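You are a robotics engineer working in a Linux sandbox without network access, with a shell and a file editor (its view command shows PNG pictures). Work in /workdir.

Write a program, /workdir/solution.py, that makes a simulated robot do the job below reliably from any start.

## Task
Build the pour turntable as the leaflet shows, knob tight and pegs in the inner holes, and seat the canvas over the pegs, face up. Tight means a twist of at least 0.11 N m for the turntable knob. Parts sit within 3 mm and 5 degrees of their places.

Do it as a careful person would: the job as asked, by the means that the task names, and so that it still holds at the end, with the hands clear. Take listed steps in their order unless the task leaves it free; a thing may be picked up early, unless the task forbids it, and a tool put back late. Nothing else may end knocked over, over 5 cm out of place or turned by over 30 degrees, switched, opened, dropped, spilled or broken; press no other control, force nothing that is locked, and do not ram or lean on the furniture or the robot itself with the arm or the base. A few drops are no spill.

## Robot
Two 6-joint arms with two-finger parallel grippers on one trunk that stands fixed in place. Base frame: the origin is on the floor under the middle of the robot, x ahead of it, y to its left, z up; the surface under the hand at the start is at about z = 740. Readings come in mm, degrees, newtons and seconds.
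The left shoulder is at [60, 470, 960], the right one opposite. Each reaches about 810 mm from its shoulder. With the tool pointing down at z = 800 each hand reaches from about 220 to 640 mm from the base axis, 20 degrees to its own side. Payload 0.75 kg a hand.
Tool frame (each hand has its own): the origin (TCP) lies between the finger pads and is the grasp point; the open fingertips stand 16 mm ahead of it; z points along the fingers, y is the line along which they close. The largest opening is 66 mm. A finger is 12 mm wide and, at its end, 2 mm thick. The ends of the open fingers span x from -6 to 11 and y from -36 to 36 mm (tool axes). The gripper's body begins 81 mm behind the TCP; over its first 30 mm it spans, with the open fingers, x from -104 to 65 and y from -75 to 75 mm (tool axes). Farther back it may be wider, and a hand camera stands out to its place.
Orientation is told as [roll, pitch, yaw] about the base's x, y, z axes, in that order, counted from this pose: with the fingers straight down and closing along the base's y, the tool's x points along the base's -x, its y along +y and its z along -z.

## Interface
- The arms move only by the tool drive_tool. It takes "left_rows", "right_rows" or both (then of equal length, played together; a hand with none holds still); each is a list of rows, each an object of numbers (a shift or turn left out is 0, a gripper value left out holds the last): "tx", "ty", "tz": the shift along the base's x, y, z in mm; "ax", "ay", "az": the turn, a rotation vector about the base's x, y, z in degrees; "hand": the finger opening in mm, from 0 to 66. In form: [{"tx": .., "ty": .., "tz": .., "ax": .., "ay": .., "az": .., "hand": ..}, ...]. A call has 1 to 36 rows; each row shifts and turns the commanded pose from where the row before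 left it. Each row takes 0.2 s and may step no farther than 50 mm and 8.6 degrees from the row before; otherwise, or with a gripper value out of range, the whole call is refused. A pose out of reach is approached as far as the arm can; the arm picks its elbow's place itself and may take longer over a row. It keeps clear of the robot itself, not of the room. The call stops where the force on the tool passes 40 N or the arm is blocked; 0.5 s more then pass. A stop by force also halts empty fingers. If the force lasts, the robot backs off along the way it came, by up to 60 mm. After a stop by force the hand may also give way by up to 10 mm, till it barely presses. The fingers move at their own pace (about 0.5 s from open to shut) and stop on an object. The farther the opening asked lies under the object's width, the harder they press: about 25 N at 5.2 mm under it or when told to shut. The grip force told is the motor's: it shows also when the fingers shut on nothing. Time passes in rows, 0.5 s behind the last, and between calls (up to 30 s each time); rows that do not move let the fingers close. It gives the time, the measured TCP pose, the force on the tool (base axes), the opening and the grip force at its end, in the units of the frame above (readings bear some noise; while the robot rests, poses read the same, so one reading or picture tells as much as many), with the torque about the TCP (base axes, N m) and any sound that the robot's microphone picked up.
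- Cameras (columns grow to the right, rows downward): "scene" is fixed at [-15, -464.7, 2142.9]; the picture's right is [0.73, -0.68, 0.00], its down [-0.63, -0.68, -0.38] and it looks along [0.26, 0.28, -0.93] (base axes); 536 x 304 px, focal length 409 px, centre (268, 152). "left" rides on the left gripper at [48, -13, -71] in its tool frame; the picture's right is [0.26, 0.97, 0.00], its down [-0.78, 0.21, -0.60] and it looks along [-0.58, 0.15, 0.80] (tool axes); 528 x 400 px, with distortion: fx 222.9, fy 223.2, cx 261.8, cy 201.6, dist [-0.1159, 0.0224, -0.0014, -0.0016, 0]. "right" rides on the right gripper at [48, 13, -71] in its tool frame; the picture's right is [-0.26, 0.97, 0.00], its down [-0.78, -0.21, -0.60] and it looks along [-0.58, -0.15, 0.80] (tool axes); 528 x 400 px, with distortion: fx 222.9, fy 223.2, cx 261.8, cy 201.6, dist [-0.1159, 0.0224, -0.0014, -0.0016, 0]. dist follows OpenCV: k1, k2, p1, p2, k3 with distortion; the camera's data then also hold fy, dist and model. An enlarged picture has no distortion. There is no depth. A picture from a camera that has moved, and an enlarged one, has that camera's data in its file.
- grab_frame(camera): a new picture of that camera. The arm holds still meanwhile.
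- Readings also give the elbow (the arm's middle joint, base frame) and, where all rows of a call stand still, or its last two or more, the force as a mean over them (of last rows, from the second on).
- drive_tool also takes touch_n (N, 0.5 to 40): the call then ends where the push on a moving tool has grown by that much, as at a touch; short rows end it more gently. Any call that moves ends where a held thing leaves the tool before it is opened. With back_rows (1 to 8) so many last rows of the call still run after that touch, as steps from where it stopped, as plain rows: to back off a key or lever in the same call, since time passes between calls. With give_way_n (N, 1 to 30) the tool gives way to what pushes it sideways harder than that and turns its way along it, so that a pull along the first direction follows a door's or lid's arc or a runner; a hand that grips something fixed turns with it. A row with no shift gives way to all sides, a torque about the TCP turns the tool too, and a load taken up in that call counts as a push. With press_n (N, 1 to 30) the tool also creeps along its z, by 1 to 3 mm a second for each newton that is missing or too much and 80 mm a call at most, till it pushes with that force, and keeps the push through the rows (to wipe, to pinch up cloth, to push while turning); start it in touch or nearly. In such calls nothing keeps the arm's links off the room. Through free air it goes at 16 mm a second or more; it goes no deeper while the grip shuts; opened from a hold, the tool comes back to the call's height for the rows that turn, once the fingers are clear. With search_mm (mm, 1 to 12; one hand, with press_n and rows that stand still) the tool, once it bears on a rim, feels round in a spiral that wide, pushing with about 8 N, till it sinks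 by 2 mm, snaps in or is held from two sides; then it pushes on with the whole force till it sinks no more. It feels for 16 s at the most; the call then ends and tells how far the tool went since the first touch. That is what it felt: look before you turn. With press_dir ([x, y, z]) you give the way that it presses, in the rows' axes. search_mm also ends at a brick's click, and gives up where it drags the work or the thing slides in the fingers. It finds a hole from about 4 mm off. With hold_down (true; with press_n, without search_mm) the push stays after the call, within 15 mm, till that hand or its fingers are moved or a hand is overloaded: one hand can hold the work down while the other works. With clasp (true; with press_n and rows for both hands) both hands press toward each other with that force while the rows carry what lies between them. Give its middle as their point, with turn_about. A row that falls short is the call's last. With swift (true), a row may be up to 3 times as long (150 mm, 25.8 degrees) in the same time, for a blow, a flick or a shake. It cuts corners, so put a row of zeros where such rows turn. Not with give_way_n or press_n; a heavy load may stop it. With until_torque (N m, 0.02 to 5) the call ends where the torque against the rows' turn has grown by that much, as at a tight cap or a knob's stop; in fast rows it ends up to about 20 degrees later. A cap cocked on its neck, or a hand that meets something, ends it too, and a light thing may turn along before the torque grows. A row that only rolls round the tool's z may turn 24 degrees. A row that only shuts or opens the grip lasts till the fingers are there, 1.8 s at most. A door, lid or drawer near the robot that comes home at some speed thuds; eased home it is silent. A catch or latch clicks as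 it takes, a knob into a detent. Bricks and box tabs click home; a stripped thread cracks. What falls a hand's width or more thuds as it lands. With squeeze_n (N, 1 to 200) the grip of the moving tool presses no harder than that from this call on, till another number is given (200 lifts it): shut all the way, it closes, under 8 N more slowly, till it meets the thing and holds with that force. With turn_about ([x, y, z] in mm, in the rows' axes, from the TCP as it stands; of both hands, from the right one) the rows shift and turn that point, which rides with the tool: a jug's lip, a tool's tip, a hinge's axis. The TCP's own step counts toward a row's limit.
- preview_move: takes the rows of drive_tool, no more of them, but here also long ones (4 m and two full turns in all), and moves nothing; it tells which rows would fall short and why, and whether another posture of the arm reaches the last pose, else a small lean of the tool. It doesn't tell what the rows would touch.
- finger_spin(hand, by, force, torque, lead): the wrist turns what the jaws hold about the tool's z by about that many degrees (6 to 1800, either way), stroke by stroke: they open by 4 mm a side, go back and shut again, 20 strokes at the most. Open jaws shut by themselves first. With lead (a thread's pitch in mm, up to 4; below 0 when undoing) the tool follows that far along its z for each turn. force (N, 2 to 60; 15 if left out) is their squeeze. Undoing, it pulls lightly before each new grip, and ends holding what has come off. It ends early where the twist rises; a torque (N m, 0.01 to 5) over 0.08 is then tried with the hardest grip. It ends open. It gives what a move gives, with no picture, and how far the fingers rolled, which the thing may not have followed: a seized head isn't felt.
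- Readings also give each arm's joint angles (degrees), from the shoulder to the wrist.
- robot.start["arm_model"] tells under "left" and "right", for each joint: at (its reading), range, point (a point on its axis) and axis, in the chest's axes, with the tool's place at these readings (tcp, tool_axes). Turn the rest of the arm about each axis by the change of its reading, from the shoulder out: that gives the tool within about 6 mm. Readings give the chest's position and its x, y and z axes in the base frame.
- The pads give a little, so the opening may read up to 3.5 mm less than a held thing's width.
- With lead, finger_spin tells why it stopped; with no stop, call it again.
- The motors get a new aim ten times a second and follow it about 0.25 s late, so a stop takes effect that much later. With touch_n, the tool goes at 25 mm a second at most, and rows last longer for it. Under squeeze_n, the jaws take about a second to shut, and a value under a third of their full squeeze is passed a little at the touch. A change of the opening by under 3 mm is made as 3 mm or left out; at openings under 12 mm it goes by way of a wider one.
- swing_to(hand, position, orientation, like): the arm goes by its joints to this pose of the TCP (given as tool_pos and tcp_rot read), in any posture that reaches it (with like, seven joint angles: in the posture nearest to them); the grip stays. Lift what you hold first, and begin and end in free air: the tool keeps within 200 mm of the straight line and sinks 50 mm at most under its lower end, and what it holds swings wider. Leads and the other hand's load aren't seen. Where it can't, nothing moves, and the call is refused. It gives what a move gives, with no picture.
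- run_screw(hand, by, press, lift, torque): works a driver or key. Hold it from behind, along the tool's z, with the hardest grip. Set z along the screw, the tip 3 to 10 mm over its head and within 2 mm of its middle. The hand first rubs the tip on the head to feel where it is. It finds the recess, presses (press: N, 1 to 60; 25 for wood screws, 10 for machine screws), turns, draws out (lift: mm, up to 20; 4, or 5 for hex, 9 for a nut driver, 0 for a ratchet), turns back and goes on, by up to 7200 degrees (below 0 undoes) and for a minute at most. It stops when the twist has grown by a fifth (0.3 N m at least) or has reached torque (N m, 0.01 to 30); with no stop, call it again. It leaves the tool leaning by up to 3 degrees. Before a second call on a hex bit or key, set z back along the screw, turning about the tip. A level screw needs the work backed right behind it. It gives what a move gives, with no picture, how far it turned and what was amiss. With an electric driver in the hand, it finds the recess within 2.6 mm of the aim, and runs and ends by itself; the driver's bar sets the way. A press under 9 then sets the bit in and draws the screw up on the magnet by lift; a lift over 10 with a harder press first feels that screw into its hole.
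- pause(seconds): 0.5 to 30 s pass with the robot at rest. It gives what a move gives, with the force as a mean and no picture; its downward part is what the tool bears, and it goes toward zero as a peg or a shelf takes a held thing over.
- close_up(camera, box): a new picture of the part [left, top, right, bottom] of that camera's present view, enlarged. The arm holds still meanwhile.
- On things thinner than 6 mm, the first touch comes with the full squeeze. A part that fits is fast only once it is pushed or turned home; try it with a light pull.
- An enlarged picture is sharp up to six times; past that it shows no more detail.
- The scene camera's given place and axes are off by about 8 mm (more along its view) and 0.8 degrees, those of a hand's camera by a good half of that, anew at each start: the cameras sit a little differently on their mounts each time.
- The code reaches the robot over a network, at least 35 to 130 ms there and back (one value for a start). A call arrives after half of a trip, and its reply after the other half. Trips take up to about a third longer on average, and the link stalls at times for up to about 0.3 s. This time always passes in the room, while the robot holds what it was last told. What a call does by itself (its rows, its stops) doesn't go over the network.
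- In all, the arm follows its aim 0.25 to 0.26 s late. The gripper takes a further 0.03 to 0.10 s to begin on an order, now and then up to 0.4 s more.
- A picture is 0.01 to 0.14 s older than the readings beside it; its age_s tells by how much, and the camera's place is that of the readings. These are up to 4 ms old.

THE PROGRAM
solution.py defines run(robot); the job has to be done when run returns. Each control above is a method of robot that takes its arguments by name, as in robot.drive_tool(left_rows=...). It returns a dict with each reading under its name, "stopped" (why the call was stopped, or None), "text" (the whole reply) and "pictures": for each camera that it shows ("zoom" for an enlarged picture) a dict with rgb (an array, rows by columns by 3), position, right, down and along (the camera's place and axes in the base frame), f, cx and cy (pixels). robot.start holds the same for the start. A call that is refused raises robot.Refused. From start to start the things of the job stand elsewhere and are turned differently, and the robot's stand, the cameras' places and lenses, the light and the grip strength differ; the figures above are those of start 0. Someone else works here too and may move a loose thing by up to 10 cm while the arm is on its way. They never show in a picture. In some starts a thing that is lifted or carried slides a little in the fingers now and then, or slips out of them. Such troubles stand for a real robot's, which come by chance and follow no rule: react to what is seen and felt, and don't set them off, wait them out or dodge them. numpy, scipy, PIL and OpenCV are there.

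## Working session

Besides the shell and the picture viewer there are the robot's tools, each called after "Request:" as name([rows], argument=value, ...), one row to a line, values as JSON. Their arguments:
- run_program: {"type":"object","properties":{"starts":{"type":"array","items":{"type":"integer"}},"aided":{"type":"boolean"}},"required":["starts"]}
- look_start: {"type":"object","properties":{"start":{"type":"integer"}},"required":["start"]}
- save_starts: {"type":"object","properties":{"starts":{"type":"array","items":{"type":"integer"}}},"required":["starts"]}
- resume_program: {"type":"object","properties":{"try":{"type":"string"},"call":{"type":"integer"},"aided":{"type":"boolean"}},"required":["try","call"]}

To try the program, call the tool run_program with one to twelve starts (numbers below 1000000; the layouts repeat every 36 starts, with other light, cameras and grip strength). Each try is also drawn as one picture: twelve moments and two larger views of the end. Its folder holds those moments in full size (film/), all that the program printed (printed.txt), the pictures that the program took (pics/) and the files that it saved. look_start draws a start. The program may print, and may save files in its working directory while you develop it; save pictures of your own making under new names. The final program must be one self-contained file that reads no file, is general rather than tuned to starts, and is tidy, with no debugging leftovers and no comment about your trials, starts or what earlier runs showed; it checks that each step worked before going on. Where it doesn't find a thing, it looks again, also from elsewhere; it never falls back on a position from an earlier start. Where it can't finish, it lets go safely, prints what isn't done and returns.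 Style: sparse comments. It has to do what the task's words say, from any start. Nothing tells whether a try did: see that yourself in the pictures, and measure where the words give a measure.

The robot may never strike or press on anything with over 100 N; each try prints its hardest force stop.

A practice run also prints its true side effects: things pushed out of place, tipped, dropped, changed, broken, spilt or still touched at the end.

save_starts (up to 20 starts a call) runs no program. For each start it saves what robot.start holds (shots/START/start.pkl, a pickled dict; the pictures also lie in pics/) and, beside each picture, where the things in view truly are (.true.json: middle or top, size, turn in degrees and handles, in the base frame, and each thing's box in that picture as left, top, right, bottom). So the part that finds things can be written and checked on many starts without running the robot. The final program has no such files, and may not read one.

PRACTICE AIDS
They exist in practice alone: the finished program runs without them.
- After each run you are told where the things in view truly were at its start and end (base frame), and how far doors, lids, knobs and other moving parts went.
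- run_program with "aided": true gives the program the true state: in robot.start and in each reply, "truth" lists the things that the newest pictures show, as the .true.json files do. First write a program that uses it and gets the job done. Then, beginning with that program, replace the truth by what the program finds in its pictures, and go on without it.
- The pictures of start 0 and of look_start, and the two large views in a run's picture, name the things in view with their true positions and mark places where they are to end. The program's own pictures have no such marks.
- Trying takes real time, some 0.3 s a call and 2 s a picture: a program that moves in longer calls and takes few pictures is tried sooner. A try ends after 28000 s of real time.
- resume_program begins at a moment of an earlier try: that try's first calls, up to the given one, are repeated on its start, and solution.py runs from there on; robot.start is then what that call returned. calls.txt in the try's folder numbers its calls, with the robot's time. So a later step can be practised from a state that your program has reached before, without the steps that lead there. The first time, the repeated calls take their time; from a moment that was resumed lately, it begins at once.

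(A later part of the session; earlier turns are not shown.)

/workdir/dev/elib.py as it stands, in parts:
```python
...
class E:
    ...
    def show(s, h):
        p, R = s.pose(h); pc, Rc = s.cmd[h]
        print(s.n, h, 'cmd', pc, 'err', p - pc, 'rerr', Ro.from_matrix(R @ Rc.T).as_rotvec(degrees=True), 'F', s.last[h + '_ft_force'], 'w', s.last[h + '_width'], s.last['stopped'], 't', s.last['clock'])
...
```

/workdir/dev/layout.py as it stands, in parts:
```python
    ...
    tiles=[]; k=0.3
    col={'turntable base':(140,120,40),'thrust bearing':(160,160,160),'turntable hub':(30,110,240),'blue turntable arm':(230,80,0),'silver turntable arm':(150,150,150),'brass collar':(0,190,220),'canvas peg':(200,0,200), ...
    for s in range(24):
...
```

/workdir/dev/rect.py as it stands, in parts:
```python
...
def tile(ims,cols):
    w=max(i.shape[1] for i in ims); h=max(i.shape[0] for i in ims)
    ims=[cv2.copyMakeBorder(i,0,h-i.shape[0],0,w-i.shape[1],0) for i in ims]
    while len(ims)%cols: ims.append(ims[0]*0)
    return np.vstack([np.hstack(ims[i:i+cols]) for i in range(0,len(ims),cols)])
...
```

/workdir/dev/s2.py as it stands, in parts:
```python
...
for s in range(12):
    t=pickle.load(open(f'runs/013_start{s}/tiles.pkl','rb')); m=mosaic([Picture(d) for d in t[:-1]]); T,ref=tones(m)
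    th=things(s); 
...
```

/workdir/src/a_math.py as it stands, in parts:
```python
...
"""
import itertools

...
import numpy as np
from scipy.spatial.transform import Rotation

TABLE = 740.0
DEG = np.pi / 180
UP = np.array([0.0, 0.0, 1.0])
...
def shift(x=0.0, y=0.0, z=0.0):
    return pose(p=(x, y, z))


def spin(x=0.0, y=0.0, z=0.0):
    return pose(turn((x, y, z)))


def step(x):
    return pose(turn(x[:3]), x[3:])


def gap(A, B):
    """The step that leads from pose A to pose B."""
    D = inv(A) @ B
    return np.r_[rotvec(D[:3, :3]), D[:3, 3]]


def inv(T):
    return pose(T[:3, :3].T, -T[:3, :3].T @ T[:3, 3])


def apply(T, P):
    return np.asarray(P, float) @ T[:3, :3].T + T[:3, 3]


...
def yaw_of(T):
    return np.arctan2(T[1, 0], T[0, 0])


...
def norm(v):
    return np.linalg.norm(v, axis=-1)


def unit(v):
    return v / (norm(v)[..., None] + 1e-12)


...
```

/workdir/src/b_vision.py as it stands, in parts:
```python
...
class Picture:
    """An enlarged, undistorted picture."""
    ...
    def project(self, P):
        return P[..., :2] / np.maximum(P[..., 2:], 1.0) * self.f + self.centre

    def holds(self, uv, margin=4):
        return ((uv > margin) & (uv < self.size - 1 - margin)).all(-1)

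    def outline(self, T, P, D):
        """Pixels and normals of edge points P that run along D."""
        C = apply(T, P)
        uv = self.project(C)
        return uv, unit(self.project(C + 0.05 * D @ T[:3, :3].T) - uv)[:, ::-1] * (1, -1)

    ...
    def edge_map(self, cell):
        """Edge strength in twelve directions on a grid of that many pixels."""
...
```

```bash
cd /workdir; python3 dev/c1.py 2>/dev/null | grep -E '^(dq|rms)'; sed -i 's/^from scipy.spatial.transform import Rotation/from scipy.spatial import ConvexHull\nfrom scipy.spatial.transform import Rotation/' src/a_math.py
cat >> src/b_vision.py <<'E'


class Fit:
    """A shape's pose in the camera's frame, drawn onto the edges of a picture."""

    def __init__(self, picture, shape, T, expected, prior, hidden, reach):
        self.share, self.count, self.info = 0.0, 0, np.zeros((6, 6))
        tolerance = np.hypot(0.9, 0.2 * picture.f[0] / norm(T[:3, 3]))
        for reach in np.geomspace(max(reach, 3 * tolerance), 2 * tolerance, 5):
            P, D = shape.seen_from(inv(T)[:3, 3])
            uv, normal = picture.outline(T, P, D)
            keep = picture.holds(uv) & ~hidden(apply(T, P))
            if keep.sum() < 20:
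                return
            P, uv, normal = P[keep], uv[keep], normal[keep]
            offset, strength = picture.edges(uv, normal, reach)
            target = uv + offset[:, None] * normal
            for k in range(4):
                C = apply(T, P)
                miss = ((picture.project(C) - target) * normal).sum(1)
                g = normal * picture.f / C[:, 2:]
                g = np.c_[g, -(g * C[:, :2]).sum(1) / C[:, 2]] @ T[:3, :3]
                J = np.c_[np.cross(P, g), g]
                scale = max(tolerance / 2, reach / 3 / (1 + k))
                weight = 0.3 * np.clip(strength / 0.2, 0, 1) / (scale ** 2 + miss ** 2)
                self.info = J.T @ (weight[:, None] * J)
                T = T @ step(-np.linalg.solve(self.info + prior, J.T @ (weight * miss) + prior @ gap(expected, T)))
        off = gap(expected, T)
        self.pose, self.count = T, len(P)
        self.share = np.mean(np.clip(strength / 0.12, 0, 1) ** 2 * np.exp(-0.5 * (miss / tolerance) ** 2))
        self.share -= 0.003 * off @ prior @ off


def slide_match(picture, uv, normal, cell, cells):
    """Best score, and shift in pixels, of an outline that is slid over the edge map."""
    maps = picture.edge_map(cell)
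    ij = np.round((uv + 0.5) / cell - 0.5).astype(int)
    ways = np.round(np.arctan2(normal[:, 1], normal[:, 0]) / np.pi * 12).astype(int) % 12
    d = np.arange(-cells, cells + 1)
    rows, cols = np.clip(ij[:, 1:] + d, 0, maps.shape[1] - 1), np.clip(ij[:, :1] + d, 0, maps.shape[2] - 1)
    score = maps[ways[:, None, None], rows[:, :, None], cols[:, None, :]].mean(0)
    score -= 0.03 * (d[:, None] ** 2 + d ** 2) / cells ** 2
    j, i = np.unravel_index(score.argmax(), score.shape)
    return score[j, i], np.array([d[i], d[j]]) * cell


def locate(picture, shape, expected, cov, hidden):
    """The best Fit within the spread cov of the expected pose, or None."""
    P, D = shape.seen_from(inv(expected)[:3, 3])
    uv = picture.project(apply(expected, P))
    keep = picture.holds(uv, -20) & ~hidden(apply(expected, P))
    if keep.sum() < 20:
        return None
    keep = np.flatnonzero(keep)[::1 + keep.sum() // 160]
    P, D, uv = P[keep], D[keep], uv[keep]
    draws = np.random.default_rng(0).normal(size=(150, 6)) @ np.linalg.cholesky(cov).T * 1.2
    draws[0] = 0
    poses = [expected @ step(x) for x in draws]
    moves = np.array([picture.project(apply(T, P)) - uv for T in poses])
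    shifts = moves.mean(1)
    radius = 2.6 * shifts.std(0).max() + 5
    warp = np.sqrt((norm(moves - shifts[:, None]) ** 2).mean())
    cell = int(np.clip(max(radius / 28, warp / 4), 2, 5))
    trials = []
    for T, moved in list(zip(poses, shifts))[:int(np.clip(10 * (warp / cell) ** 2, 6, 150))]:
        at, normal = picture.outline(T, P, D)
        score, slid = slide_match(picture, at - moved, normal, cell, int(min(radius, 240) / cell) + 1)
        depth = apply(T, P)[:, 2].mean()
        trials.append((score, shift(*((slid - moved) / picture.f * depth)) @ T))
    trials.sort(key=lambda trial: -trial[0])
    prior = np.linalg.inv(cov)
    best = max((Fit(picture, shape, T, expected, prior, hidden, 3 * cell) for _, T in trials[:5]),
               key=lambda fit: fit.share)
    return best if best.share > 0 else None
E
cat > src/c_shapes.py <<'E'


# ---------------------------------------------------------------- shapes

class Solid:
    """A convex body."""

    def __init__(self, corners):
        self.corners = np.array(corners, float)
        planes = np.unique(ConvexHull(self.corners).equations.round(5), axis=0)
        self.normals, self.offsets = planes[:, :3].T, planes[:, 3]

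    def distance(self, P):
        return (P @ self.normals + self.offsets).max(-1)

    def blocks(self, eye, P, grow):
        a, b = eye @ self.normals + self.offsets - grow, P @ self.normals + self.offsets - grow
        t = a / np.where(np.abs(a - b) < 1e-9, 1e-9, a - b)
        enter = np.where(a > 0, np.where(b < 0, t, 2), 0).max(1)
        return enter < np.where((a <= 0) & (b > 0), t, 1).min(1)


def circle(r, z, n, x=0.0, y=0.0):
    a = np.arange(n) * 2 * np.pi / n
    return np.c_[x + r * np.cos(a), y + r * np.sin(a), z + 0 * a], np.c_[-np.sin(a), np.cos(a), 0 * a]


def line(a, b, n):
    a, b = np.array(a, float), np.array(b, float)
    return a + (np.arange(n)[:, None] + 0.5) / n * (b - a), np.tile(unit(b - a), (n, 1))


def drum(r, z0, z1, top=None):
    n = 40 if r > 20 else 20
    return Solid(np.r_[circle(r, z0, n)[0], circle(top or r, z1, n)[0]])


def block(x, y, z):
    return Solid(list(itertools.product(x, y, z)))


class Shape:
    """Solids, and edges: rings (r, z, points, fillet[, x, y]), flanks (r, z0, z1, points), lines (a, b, points)."""

    def __init__(self, solids, rings=(), flanks=(), lines=()):
        self.solids, self.flanks = solids, flanks
        edges = [circle(*ring[:3], *ring[4:]) for ring in rings] + [line(*ends) for ends in lines]
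        edges = edges or [(solid.corners, solid.corners) for solid in solids]
        self.P, self.D = (np.vstack(part) for part in zip(*edges))
        self.fillet = np.zeros(len(self.P))
        fillets = [ring[3] for ring in rings for _ in range(ring[2])]
        self.fillet[:len(fillets)] = fillets
        self.radius = norm(np.vstack([self.P] + [solid.corners for solid in solids])).max()

    def hides(self, eye, P, grow):
        hidden = np.zeros(len(P), bool)
        for solid in self.solids:
            hidden |= solid.blocks(eye, P, grow)
        return hidden

    def edges_from(self, eye):
        """All edge points and their directions, and which of them show."""
        side = unit(np.cross(self.D, self.P - eye))
        facing = (side * (unit(self.P * (1, 1, 0)) + np.sign(self.fillet)[:, None] * UP)).sum(1)
        edges = [(self.P + (np.abs(self.fillet) * np.sign(facing))[:, None] * side, self.D)]
        shows = [(self.fillet == 0) | (np.abs(facing) > 0.95)]
        distance, bearing = norm(eye[:2]), np.arctan2(eye[1], eye[0])
        for (r, z0, z1, n), way in itertools.product(self.flanks, (-1, 1)):
            a = bearing + way * np.arccos(min(r / distance, 1))
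            edges.append(line((r * np.cos(a), r * np.sin(a), z0), (r * np.cos(a), r * np.sin(a), z1), n))
            shows.append(np.full(n, distance > 1.5 * r))
        P, D = (np.vstack(part) for part in zip(*edges))
        return P, D, np.concatenate(shows) & ~self.hides(eye, P, -0.25)

    def seen_from(self, eye):
        P, D, shows = self.edges_from(eye)
        return P[shows], D[shows]


def outline_of(corners, z, n):
    return [((*corners[i - 1], z), (*corners[i], z), n) for i in range(len(corners))]


SIGNS = ((1, 1), (1, -1), (-1, -1), (-1, 1))
TIP_TOP, INNER_HOLE, STEM = 100.0, 92.8, 10.4


def base_shape():
    return Shape([drum(79, 1, 18.8), drum(15, 10, 28.9), drum(5, 20, 91), drum(4, 88, 99)],
                 rings=[(77, 16.7, 120, 3), (77, 4.7, 60, -3), (15, 28.9, 30, 0), (3, TIP_TOP, 16, 0), (5, 91, 16, 0)],
                 flanks=[(5, 30, 88, 18), (80, 5, 16, 2)])


def ring_shape(r=17.0, top=12.0, bore=5.5, chamfer=0.0):
    rings = [(r - chamfer, top, 60, 0), (r, 0, 60, 0)] + [(bore, top, 30, 0)] * (bore > 0)
    return Shape([drum(r, 0, top - chamfer)], rings, [(r, 1, top - 1 - chamfer, 6)])


def hub_shape(boss=27.0, flange=9.0, top=27.0, bore=5.4, near=11.3, far=18.5):
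    lugs = [[(s * near, t * near), (s * far, t * near), (s * far, t * far), (s * near, t * far)] for s, t in SIGNS]
    return Shape([drum(55, 1, flange), drum(boss, 0, top)]
                 + [block((s * near, s * far), (t * near, t * far), (20, 33)) for s, t in SIGNS],
                 rings=[(55, flange, 80, 0), (55, 1, 50, 0), (boss, top, 50, 0), (bore, top, 20, 0)],
                 flanks=[(boss, 12, 24, 4)], lines=[edge for lug in lugs for edge in outline_of(lug, 33, 4)])


def bar_shape(notch_up, notch=10.5, bore=6.0, hole=4.5, inner=INNER_HOLE, outer=118.2):
    top = 6 if notch_up else 12
    lines = []
    for s, t in SIGNS:
        lines += [((s * notch, t * 10, z), (s * 130, t * 10, z), n) for z, n in ((12, 30), (0, 12))]
    for s in (-1, 1):
        lines += [((s * 130, -10, 12), (s * 130, 10, 12), 8), ((-notch, s * 10, top), (notch, s * 10, top), 6)]
        lines += [((s * notch, -10, 12), (s * notch, 10, 12), 8)] * notch_up
    solids = [block((s * notch, s * 130), (-10, 10), (0, 12)) for s in (-1, 1)]
    return Shape(solids + [block((-12, 12), (-10, 10), (top - 6, top))], lines=lines,
                 rings=[(bore, top, 24, 0)] + [(hole, 12, 20, 0, x, 0) for x in (-outer, -inner, inner, outer)])


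def peg_shape(r=11.5, low=STEM, high=34.4, pin=40.9, thin=4.0, stem=4.0):
    return Shape([drum(r, low, high - 0.5), drum(thin, 0, pin), drum(thin, pin, 44, 0.5)],
                 rings=[(r - 0.8, high - 0.8, 50, 0.8), (r, low, 50, 0), (thin, pin, 14, 0), (thin, high, 14, 0),
                        (stem, 1, 12, 0)],
                 flanks=[(r, 13, 31, 12), (thin, 35, 40, 3), (stem, 2, 9, 4)])


def canvas_shape(half=101.5, low=0.0, high=17.0):
    square = [(s * half, t * half) for s, t in SIGNS]
    return Shape([block((-half, half), (-half, half), (0, 17))],
                 lines=outline_of(square, high, 50) + outline_of(square, low, 25))


SHAPES = {
    'base': base_shape(),
    'bearing': ring_shape(17, 12, 5.5),
    'hub': hub_shape(),
    'blue arm': bar_shape(True),
    'silver arm': bar_shape(False),
    'collar': ring_shape(13, 12, 5.45),
    'knob': ring_shape(17, 14, 0),
    'peg': peg_shape(),
    'canvas': canvas_shape(),
    'battens': Shape([block((-110, 110), (s * 41, s * 59), (0, 45)) for s in (-1, 1)]),
    'rack': Shape([block((-100, 100), (-16, 16), (0, 15))]),
    'leaflet': Shape([Solid([(x, y, z) for y in (-215, 215) for x, z in ((-3, 0), (200, 0), (180, 270), (200, 270))])]),
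    'platform': Shape([block((-300, 160), (-650, 650), (0, 105))]),
}

PAD = 4.5
# Along a finger: z, x from, x to, thickness.
FINGER = ((16, -0.5, 9.5, 2), (0, -6, 13, 7), (-20, -13, 17, 13), (-40, -20, 23, 21), (-76, -29, 29, 23))


def finger_edges(width):
    lines = []
    for s in (-1, 1):
        y = width / 2 + 0.2
        lines += [((0.6, s * y, 16), (8.4, s * y, 16), 8),
                  ((-1.09, s * (y + 0.19), 14), (-10.75, s * (y + 2.82), -14), 16),
                  ((9.8, s * (y + 2.14), 14), (14.4, s * (y + 12.33), -9), 16)]
    return Shape([], lines=lines)


@functools.lru_cache(None)
def finger_shape(width):
    return Shape([Solid([(x, s * (width / 2 + y), z) for z, x0, x1, thick in FINGER[i:i + 2]
                         for x in (x0, x1) for y in (0, thick)]) for s in (-1, 1) for i in range(4)])


@functools.lru_cache(None)
def hand_points(side, width):
    """Points on a hand's surface in its tool frame, and the extra room that each needs."""
    points = []
    for z, s in itertools.product((16, 11, 5, -2, -10, -20, -30, -42, -54, -66), (-1, 1)):
        x0, x1, thick = (np.interp(-z, [-row[0] for row in FINGER], [row[k] for row in FINGER]) for k in (1, 2, 3))
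        points += [(x, s * (width / 2 + y), z, max(-z / 20, 0))
                   for x in np.linspace(x0, x1, 3 if z > -25 else 5) for y in (0, thick)]
    for x, y, z in (((-32, 32), (-75, 75), (-78, -105)), ((-107, -50), (-25, 25), (-95, -142)),
                    ((40, 65), (-side * 27, side), (-62, -92)), ((-32, 32), (-32, 32), (-140, -235))):
        grid = [np.linspace(a, b, int(abs(b - a) / 18) + 2) for a, b in (x, y, z)]
        points += [(*p, 5) for p in itertools.product(*grid) if p[0] in x or p[1] in y or p[2] == z[0]]
    points = np.array(points)
    return points[:, :3], points[:, 3]
E
sed -i 's/^import itertools/import functools\nimport itertools/' src/a_math.py
cat > src/d_survey.py <<'E'


# ---------------------------------------------------------------- finding things on the table

CELL, CORNER, MAP_SIZE, MAP_Z = 2.0, np.array([150.0, -760.0]), (375, 690), TABLE + 12
# Log red and log blue over green, counted from the table's colour.
COLOURS = {'table': (0, 0), 'teal': (-0.3, 0.2), 'blue': (-0.7, 0.65), 'orange': (0.85, -0.5),
           'brass': (0.3, -0.7), 'wood': (0.39, -0.24), 'grey': (0.09, 0.13)}
# Colour, length, width (none if round) and height of what shows from above.
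LOOKS = {'canvas': ('white', 203, 203, 60), 'base': ('teal', 160, 0, 15), 'hub': ('orange', 110, 0, 8),
         'blue arm': ('blue', 260, 21, 9), 'silver arm': ('white', 260, 21, 10), 'rack': ('wood', 200, 32, 12),
         'collar': ('brass', 26, 0, 9), 'knob': ('dark', 35, 0, 9), 'bearing': ('white', 34, 0, 11),
         'peg': ('white', 24, 0, 24)}


def tones(rgb):
    """Colour and brightness against the table's, or None where no table shows."""
    log = np.log(cv2.GaussianBlur(rgb.astype(np.float32), (0, 0), 0.8) + 3)
    red, blue, light = log[..., 0] - log[..., 1], log[..., 2] - log[..., 1], log.max(2)
    table = (np.abs(red + blue + 0.26) < 0.14) & (np.abs(red + 0.03) < 0.2) & (light > 4)
    if table.mean() < 0.05:
        return None
    out = np.dstack([red, blue, light])
    return out - np.median(out[table], axis=0)


def patch(length, width, yaw, reach, x=0.0):
    u, v = np.mgrid[-reach:reach + 1, -reach:reach + 1] * CELL
    u, v = u * np.cos(yaw) + v * np.sin(yaw) - x, v * np.cos(yaw) - u * np.sin(yaw)
    inside = np.minimum(length / 2 - np.abs(u), width / 2 - np.abs(v)) if width else length / 2 - np.hypot(u, v)
    return np.clip(inside / CELL + 0.5, 0, 1).astype(np.float32)


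def mean_over(image, area):
    return cv2.filter2D(image, -1, area / area.sum(), borderType=cv2.BORDER_CONSTANT)


class TableMap:
    """The table from above, sorted by colour, made of pictures that were taken from one place."""

    def __init__(self, pictures, camera):
        self.eye = camera[:3, 3]
        xy = np.moveaxis(np.indices(MAP_SIZE), 0, -1) * CELL + CORNER
        self.points = np.dstack([xy, np.full(MAP_SIZE, MAP_Z)])
        tone, self.seen = np.zeros(MAP_SIZE + (3,), np.float32), np.zeros(MAP_SIZE, bool)
        C = apply(inv(camera), self.points)
        for picture in pictures:
            uv, toned = picture.project(C), tones(picture.rgb)
            if toned is not None:
                inside = picture.holds(uv, 1) & (C[..., 2] > 1)
                tone[inside] = cv2.remap(toned, uv.astype(np.float32), None, cv2.INTER_LINEAR)[inside]
                self.seen |= inside
        nearest = np.argmin([norm(tone[..., :2] - colour) for colour in COLOURS.values()], axis=0)
        self.light = np.ascontiguousarray(tone[..., 2])
        masks = {name: nearest == k for k, name in enumerate(COLOURS)}
        masks['dark'] = (masks['grey'] | masks['table']) & (self.light < -0.42)
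        masks['white'] = masks['grey'] & (self.light > -0.3)
        masks['table'] &= ~masks['dark']
        self.masks = {name: (mask & self.seen).astype(np.float32) for name, mask in masks.items()}

    def front_edge(self):
        return CORNER[0] + CELL * np.argmax(self.masks['table'].mean(1) > 0.3)

    def blank(self, shape, T, grow=4.0):
        """Leave out what a known thing covers."""
        P = apply(inv(T), self.points[::2, ::2].reshape(-1, 3))
        eye = apply(inv(T), self.eye)
        near = norm(np.cross(unit(P - eye), eye)) < shape.radius + grow
        covered = np.zeros(len(P), np.uint8)
        covered[near] = shape.hides(eye, P[near] + (P[near] - eye) * 11 / (self.eye[2] - MAP_Z), grow)
        covered = cv2.resize(covered.reshape(self.points[::2, ::2].shape[:2]), MAP_SIZE[::-1]) > 0
        for name, mask in self.masks.items():
            mask[covered] = name == 'table'

    def pose_at(self, score, yaw, height):
        i, j = np.unravel_index(score.argmax(), score.shape)
        p = self.eye + (self.points[i, j] - self.eye) * (self.eye[2] - TABLE - height) / (self.eye[2] - MAP_Z)
        return shift(p[0], p[1], TABLE) @ spin(z=yaw)

    def leaflet(self):
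        """The pose of the middle of the leaflet's front edge."""
        other = (self.seen & (self.masks['table'] == 0)).astype(np.float32)
        best = (0.6, None)
        for yaw in np.arange(-24, 25, 3) * DEG:
            inside = patch(40, 420, yaw, 125, 20)
            score = (mean_over(other, inside) - 0.5 * mean_over(other, patch(16, 420, yaw, 125, -8))
                     - 0.5 * mean_over(other, patch(40, 470, yaw, 125, 20) - inside)) * (self.points[..., 0] > 450)
            if score.max() > best[0]:
                best = (score.max(), self.pose_at(score, yaw, 3))
        return best[1]

    def find(self, kind):
        """Score and pose of the best match for that kind of thing."""
        colour, length, width, height = LOOKS[kind]
        scale = (self.eye[2] - MAP_Z) / (self.eye[2] - TABLE - height)
        length, width, mask = length * scale, width * scale, self.masks[colour]
        reach = int(np.hypot(length, width) / 2 / CELL) + 9
        yaws = [0] if not width else np.arange(-45, 45, 3) if width == length else np.arange(-90, 90, 3)
        best = (0, None)
        for yaw in np.array(yaws) * DEG:
            inside = patch(length, width, yaw, reach)
            around = patch(length + 20, width and width + 20, yaw, reach) - inside
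            score = mean_over(mask, inside) - mean_over(mask, around)
            if kind == 'bearing':
                bore = patch(8, 0, 0, reach)
                depth = mean_over(self.light, inside - patch(14, 0, 0, reach)) - mean_over(self.light, bore)
                score = (score + 0.1) * np.clip(depth / 0.35, 0, 1)
            if length < 50:
                ground = self.masks['table'] + self.masks['wood']
                score *= np.clip(mean_over(ground, patch(length + 40, 0, 0, reach + 5) - np.pad(inside, 5)) / 0.4, 0, 1)
            if score.max() > best[0]:
                best = (score.max(), self.pose_at(score, yaw, height))
        return best

    def take(self, kind):
        """Find a thing and leave it out from then on."""
        score, T = self.find(kind)
        if score < 0.45:
            return None
        if kind == 'canvas':
            T = T @ shift(z=CANVAS_REST)
        self.blank(SHAPES[kind], T, 6.0 if kind == 'peg' else 3.0)
        return T
E
sed -i 's/^TIP_TOP, INNER_HOLE, STEM = 100.0, 92.8, 10.4/TIP_TOP, INNER_HOLE, STEM, CANVAS_REST = 100.0, 92.8, 10.4, 45.0/' src/c_shapes.py
cat > dev/s3.py <<'E'
import sys,pickle,glob,time; sys.path.insert(0,'dev')
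exec(''.join(open(f).read() for f in sorted(glob.glob('src/[a-d]_*.py'))))
from layout import things
NM={'base':'turntable base','bearing':'thrust bearing','hub':'turntable hub','blue arm':'blue turntable arm','silver arm':'silver turntable arm','collar':'brass collar','peg':'canvas peg','canvas':'class canvas','knob':'turntable knob'}
for s in range(12):
    t=pickle.load(open(f'runs/013_start{s}/tiles.pkl','rb')); t0=time.time(); th=t[-1]['truth']
    pics=[Picture(d) for d in t[:-1]]; m=TableMap(pics,pics[0].told); L=m.leaflet(); out=f'{s} front {m.front_edge():.0f} leaf {None if L is None else (L[:2,3].round().tolist(),round(yaw_of(L)/DEG))}'
    if L is not None: m.blank(SHAPES['leaflet'],L)
    A=[];B=[];sc=[]
    for k in list(LOOKS)+['peg']*4:
        c=m.find(k)[0]; T=m.take(k); c2=m.find(k)[0] if k!='peg' else 0; sc.append(f'{k[:3]} {c:.2f}'+(f'/{c2:.2f}' if c2>.25 else ''))
        if T is not None and k in NM:
            cs=np.array([x['centre'][:2] for x in th if x['name']==NM[k]]); A.append(T[:2,3]); B.append(cs[norm(cs-T[:2,3]).argmin()])
    A=np.c_[A,np.ones(len(A))]; e=norm(A@np.linalg.lstsq(A,B,rcond=None)[0]-B)
    print(out,' '.join(sc),'err',e.round().astype(int).tolist())
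print(time.time()-t0)
E
python3 dev/s3.py
```

```text
dq [-0.66 -0.59  0.97  2.17 -1.36 -0.3 ] cam [-0.16 -0.14 -0.11 -0.88 -0.07  6.87] B [ 0.4   0.22 -0.  ] comp [0. 0. 0. 0. 0. 0.]
rms [1.14 0.38 1.01 1.01 0.87]
dq [-0.73 -1.11 -0.65  2.27 -1.54 -0.36] cam [-0.17 -0.26 -0.2  -0.33 -0.11  7.03] B [0.08 0.05 0.  ] comp [ 0.    0.04  0.58  0.14 -0.51  0.27]
rms [1.07 0.33 0.87 1.02 0.88]
0 front 224 leaf ([624.0, -198.0], 3) can 0.83/0.30 bas 0.92 hub 0.93 blu 0.87 sil 0.80/0.48 rac 0.66 col 0.86 kno 0.88/0.41 bea 0.95 peg 0.85 peg 0.74 peg 0.48 peg 0.48 peg 0.44 err [55, 135, 134, 16, 173, 133, 152, 148, 4, 59, 92, 128]
1 front 186 leaf ([637.0, 4.0], 6) can 0.82/0.36 bas 0.94 hub 0.92 blu 0.80 sil 0.88/0.80 rac 0.88 col 0.85 kno 0.88/0.44 bea 0.97 peg 0.90 peg 0.81 peg 0.77 peg 0.76 peg 0.64 err [79, 39, 12, 94, 71, 130, 146, 172, 76, 35, 32, 33, 237]
2 front 270 leaf ([746.0, -145.0], 3) can 0.95/0.29 bas 0.96 hub 0.91 blu 0.81 sil 0.79/0.45 rac 0.87 col 0.89 kno 0.86/0.47 bea 0.98/0.26 peg 0.89 peg 0.89 peg 0.86 peg 0.75 peg 0.36 err [1, 0, 1, 1, 1, 1, 0, 0, 2, 1, 2, 3]
3 front 264 leaf ([736.0, -54.0], 0) can 0.94/0.38 bas 0.95 hub 0.92 blu 0.83 sil 0.87/0.49 rac 0.78 col 0.88 kno 0.92/0.41 bea 0.98 peg 0.89 peg 0.83 peg 0.78 peg 0.50 peg 0.41 err [111, 73, 5, 103, 8, 40, 24, 13, 61, 44, 74, 166]
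4 front 176 leaf ([584.0, 160.0], 0) can 0.80/0.58 bas 0.95 hub 0.92 blu 0.83 sil 0.89/0.74 rac 0.83 col 0.89 kno 0.94/0.53 bea 0.99 peg 0.90 peg 0.86 peg 0.82 peg 0.76 peg 0.60 err [75, 73, 58, 95, 43, 96, 65, 209, 30, 177, 198, 22, 214]
5 front 264 leaf ([749.0, -29.0], 0) can 0.78/0.38 bas 0.94 hub 0.89 blu 0.88 sil 0.80/0.43 rac 0.72 col 0.84 kno 0.86/0.49 bea 0.96 peg 0.85 peg 0.82 peg 0.75 peg 0.38 peg 0.38 err [3, 1, 1, 3, 2, 2, 2, 1, 1, 2, 3]
6 front 252 leaf ([718.0, -109.0], 6) can 0.93/0.40 bas 0.95 hub 0.92 blu 0.82 sil 0.89/0.45 rac 0.82 col 0.90 kno 0.88/0.38 bea 0.90 peg 0.90 peg 0.88 peg 0.86 peg 0.38 peg 0.38 err [1, 0, 1, 1, 1, 1, 1, 2, 0, 1, 1]
7 front 220 leaf ([675.0, 78.0], 6) can 0.86 bas 0.94 hub 0.92 blu 0.80 sil 0.87/0.33 rac 0.69 col 0.85 kno 0.88/0.54 bea 0.96/0.26 peg 0.91 peg 0.81 peg 0.37 peg 0.37 peg 0.37 err [1, 1, 1, 1, 1, 2, 1, 1, 2, 2]
8 front 180 leaf ([652.0, -2.0], 6) can 0.61/0.49 bas 0.82 hub 0.79 blu 0.82 sil 0.81/0.79 rac 0.62 col 0.80 kno 0.88/0.44 bea 0.94/0.63 peg 0.88 peg 0.81 peg 0.59 peg 0.67 peg 0.66 err [101, 101, 234, 285, 263, 93, 162, 143, 14, 174, 318, 309, 299]
9 front 270 leaf ([748.0, -131.0], -3) can 0.88 bas 0.95 hub 0.92 blu 0.89 sil 0.87/0.36 rac 0.88 col 0.89 kno 0.86/0.46 bea 0.96/0.31 peg 0.90 peg 0.89 peg 0.89 peg 0.86 peg 0.37 err [2, 1, 1, 0, 1, 2, 1, 1, 2, 4, 2, 3]
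10 front 218 leaf ([619.0, -104.0], 6) can 0.97/0.29 bas 0.95 hub 0.62 blu 0.84 sil 0.87/0.76 rac 0.82 col 0.89 kno 0.87/0.44 bea 0.97/0.32 peg 0.89 peg 0.88 peg 0.85 peg 0.84 peg 0.36 err [1, 1, 6, 3, 1, 4, 1, 1, 1, 1, 2, 1]
11 front 188 leaf ([660.0, -133.0], 9) can 0.90 bas 0.97 hub 0.39/0.39 blu 0.86 sil 0.82/0.82 rac 0.80/0.25 col 0.90 kno 0.94/0.51 bea 0.98/0.54 peg 0.88 peg 0.84 peg 0.77 peg 0.62 peg 0.61 err [151, 103, 195, 464, 181, 126, 115, 87, 86, 73, 331, 470]
11.286848545074463
```

```bash
cd /workdir; cat > dev/s4.py <<'E'
import sys,pickle,glob,time; sys.path.insert(0,'dev')
exec(''.join(open(f).read() for f in sorted(glob.glob('src/[a-d]_*.py'))))
def classes(m):
    im=np.zeros(MAP_SIZE+(3,),np.uint8)
    for k,c in dict(grey=(90,90,90),table=(0,120,0),teal=(160,140,0),blue=(255,0,0),orange=(0,100,255),brass=(0,220,220),wood=(30,70,120),white=(255,255,255),dark=(200,0,200)).items(): im[m.masks[k]>0]=c
    return np.ascontiguousarray(im[::-1,::-1])
if __name__=='__main__':
  ims=[]
  for s in map(int,sys.argv[1:]):
    t=pickle.load(open(f'runs/013_start{s}/tiles.pkl','rb')); pics=[Picture(d) for d in t[:-1]]; m=TableMap(pics,pics[0].told); ims.append(classes(m))
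  cv2.imwrite('view/a.png',np.vstack([np.hstack(ims[i:i+2]) for i in range(0,len(ims),2)]))
E
python3 dev/s4.py 0 8 11 4
```

```text
(no output)
```

View /workdir/view/a.png

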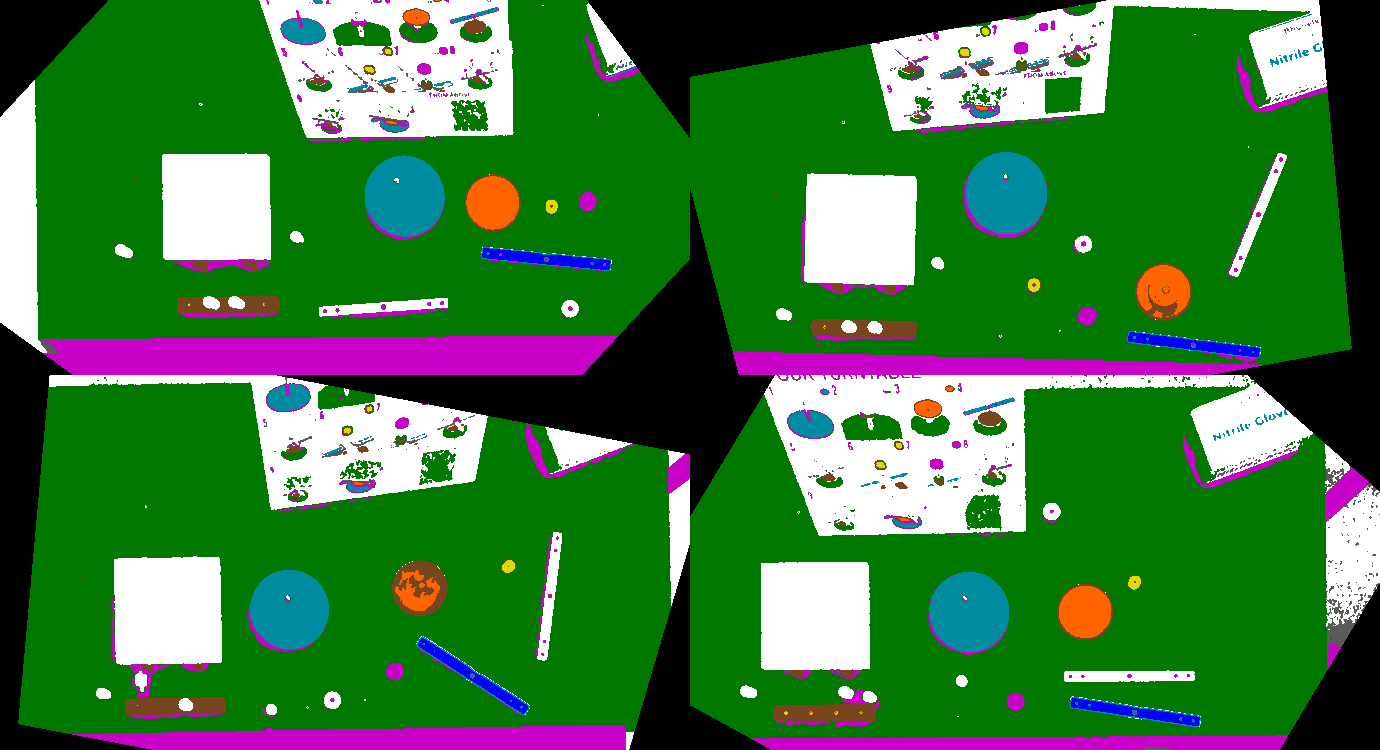

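```bash
cd /workdir; python3 - <<'E'
s=open('src/d_survey.py').read()
s=s.replace("""        masks['table'] &= ~masks['dark']
        self.masks = {name: (mask & self.seen).astype(np.float32) for name, mask in masks.items()}
""","""        masks['table'] &= ~masks['dark'] & self.seen
        masks['orange'] |= masks['wood']
        top = cv2.findNonZero(cv2.morphologyEx(masks['table'].astype(np.uint8), cv2.MORPH_OPEN, np.ones((15, 15))))
        if top is not None:
            self.seen &= cv2.fillConvexPoly(np.zeros(MAP_SIZE, np.uint8), cv2.convexHull(top), 1) > 0
        self.masks = {name: (mask & self.seen).astype(np.float32) for name, mask in masks.items()}
""")
s=s.replace('''    def blank(self, shape, T, grow=4.0):
        """Leave out what a known thing covers."""''','''    def blank(self, shape, T, grow=4.0, ground=True):
        """Leave out what a known thing covers."""''')
s=s.replace("""            mask[covered] = name == 'table'
""","""            mask[covered] = ground and name == 'table'
        self.seen[covered] &= ground
""")
s=s.replace("score = mean_over(mask, inside) - mean_over(mask, around)","score = mean_over(mask, inside) - mean_over(mask + ~self.seen, around)")
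s=s.replace("""        self.blank(SHAPES[kind], T, 6.0 if kind == 'peg' else 3.0)
""","""        if kind != 'rack':
            self.blank(SHAPES[kind], T, 5.0 if kind in ('peg', 'canvas') else 3.0)
""")
s=s.replace("/ 0.4, 0, 1)","/ 0.55, 0, 1)")
open('src/d_survey.py','w').write(s)
s=open('dev/s3.py').read()
s=s.replace("m.blank(SHAPES['leaflet'],L)","m.blank(SHAPES['leaflet'],L,8,False)").replace("if c2>.25","if c2>.3")
open('dev/s3.py','w').write(s)
E
python3 dev/s3.py
```

```text
0 front 224 leaf ([624.0, -198.0], 3) can 0.83 bas 0.92 hub 0.86 blu 0.87 sil 0.80 rac 0.66/0.66 col 0.86 kno 0.88 bea 0.95 peg 0.85 peg 0.77 peg 0.76 peg 0.74 peg 0.20 err [4, 1, 1, 2, 2, 2, 2, 1, 2, 1, 2, 1]
1 front 186 leaf ([637.0, 4.0], 6) can 0.82 bas 0.94 hub 0.85 blu 0.80 sil 0.88 rac 0.88/0.88 col 0.85 kno 0.88/0.44 bea 0.97 peg 0.90 peg 0.81 peg 0.77 peg 0.76 peg 0.45 err [3, 2, 1, 1, 1, 1, 2, 1, 1, 2, 1, 1]
2 front 270 leaf ([746.0, -145.0], 3) can 0.95 bas 0.96 hub 0.86 blu 0.81 sil 0.79 rac 0.87/0.87 col 0.89 kno 0.86 bea 0.98 peg 0.89 peg 0.89 peg 0.86 peg 0.75 peg 0.20 err [1, 0, 1, 1, 1, 1, 0, 0, 2, 1, 2, 3]
3 front 264 leaf ([736.0, -54.0], 0) can 0.94 bas 0.95 hub 0.90 blu 0.74 sil 0.87 rac 0.78/0.78 col 0.88 kno 0.92 bea 0.98 peg 0.89 peg 0.82 peg 0.78 peg 0.77 peg 0.10 err [3, 1, 1, 0, 1, 2, 2, 2, 3, 2, 2, 3]
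4 front 176 leaf ([584.0, 160.0], 0) can 0.80 bas 0.95 hub 0.85 blu 0.83 sil 0.89 rac 0.83/0.83 col 0.89 kno 0.94/0.53 bea 0.99 peg 0.90 peg 0.86 peg 0.82 peg 0.76 peg 0.45 err [48, 81, 94, 61, 6, 147, 55, 250, 31, 145, 233, 69, 291]
5 front 264 leaf ([749.0, -29.0], 0) can 0.78 bas 0.94 hub 0.85/0.34 blu 0.88 sil 0.80 rac 0.72/0.72 col 0.84 kno 0.86/0.51 bea 0.96 peg 0.85 peg 0.82 peg 0.75 peg 0.74 peg 0.25 err [4, 2, 1, 3, 2, 3, 3, 1, 1, 1, 2, 4]
6 front 252 leaf ([718.0, -109.0], 6) can 0.93 bas 0.95 hub 0.84/0.32 blu 0.82 sil 0.89 rac 0.82/0.82 col 0.90 kno 0.88 bea 0.90 peg 0.90 peg 0.90 peg 0.88 peg 0.86 peg 0.05 err [1, 0, 0, 0, 1, 1, 1, 2, 0, 0, 0, 1]
7 front 220 leaf ([675.0, 78.0], 6) can 0.86 bas 0.94 hub 0.84 blu 0.80 sil 0.87 rac 0.69/0.69 col 0.85 kno 0.88/0.34 bea 0.96 peg 0.91 peg 0.86 peg 0.85 peg 0.83 peg 0.19 err [1, 1, 0, 1, 1, 2, 2, 1, 2, 1, 1, 1]
8 front 180 leaf ([652.0, -2.0], 6) can 0.61 bas 0.82 hub 0.78 blu 0.82 sil 0.79 rac 0.62/0.62 col 0.80 kno 0.88/0.44 bea 0.94 peg 0.88 peg 0.84 peg 0.83 peg 0.81 peg 0.48 err [94, 194, 9, 95, 175, 10, 48, 99, 43, 90, 90, 70, 231]
9 front 270 leaf ([748.0, -131.0], -3) can 0.88 bas 0.95 hub 0.85 blu 0.89 sil 0.87 rac 0.88/0.88 col 0.89 kno 0.86 bea 0.96 peg 0.89 peg 0.89 peg 0.89 peg 0.86 peg 0.07 err [2, 1, 1, 0, 1, 2, 1, 1, 4, 2, 2, 3]
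10 front 218 leaf ([619.0, -104.0], 6) can 0.93 bas 0.81 hub 0.87/0.31 blu 0.84 sil 0.87 rac 0.82/0.82 col 0.89 kno 0.87/0.44 bea 0.97/0.32 peg 0.89 peg 0.88 peg 0.85 peg 0.84 peg 0.24 err [1, 2, 1, 3, 1, 2, 1, 0, 1, 1, 2, 1]
11 front 188 leaf ([660.0, -133.0], 9) can 0.90 bas 0.97 hub 0.91 blu 0.86 sil 0.82 rac 0.80/0.80 col 0.90 kno 0.94/0.51 bea 0.98 peg 0.88 peg 0.87 peg 0.84 peg 0.77 peg 0.25 err [1, 0, 1, 1, 0, 1, 1, 2, 0, 2, 2, 2]
11.047654390335083
```

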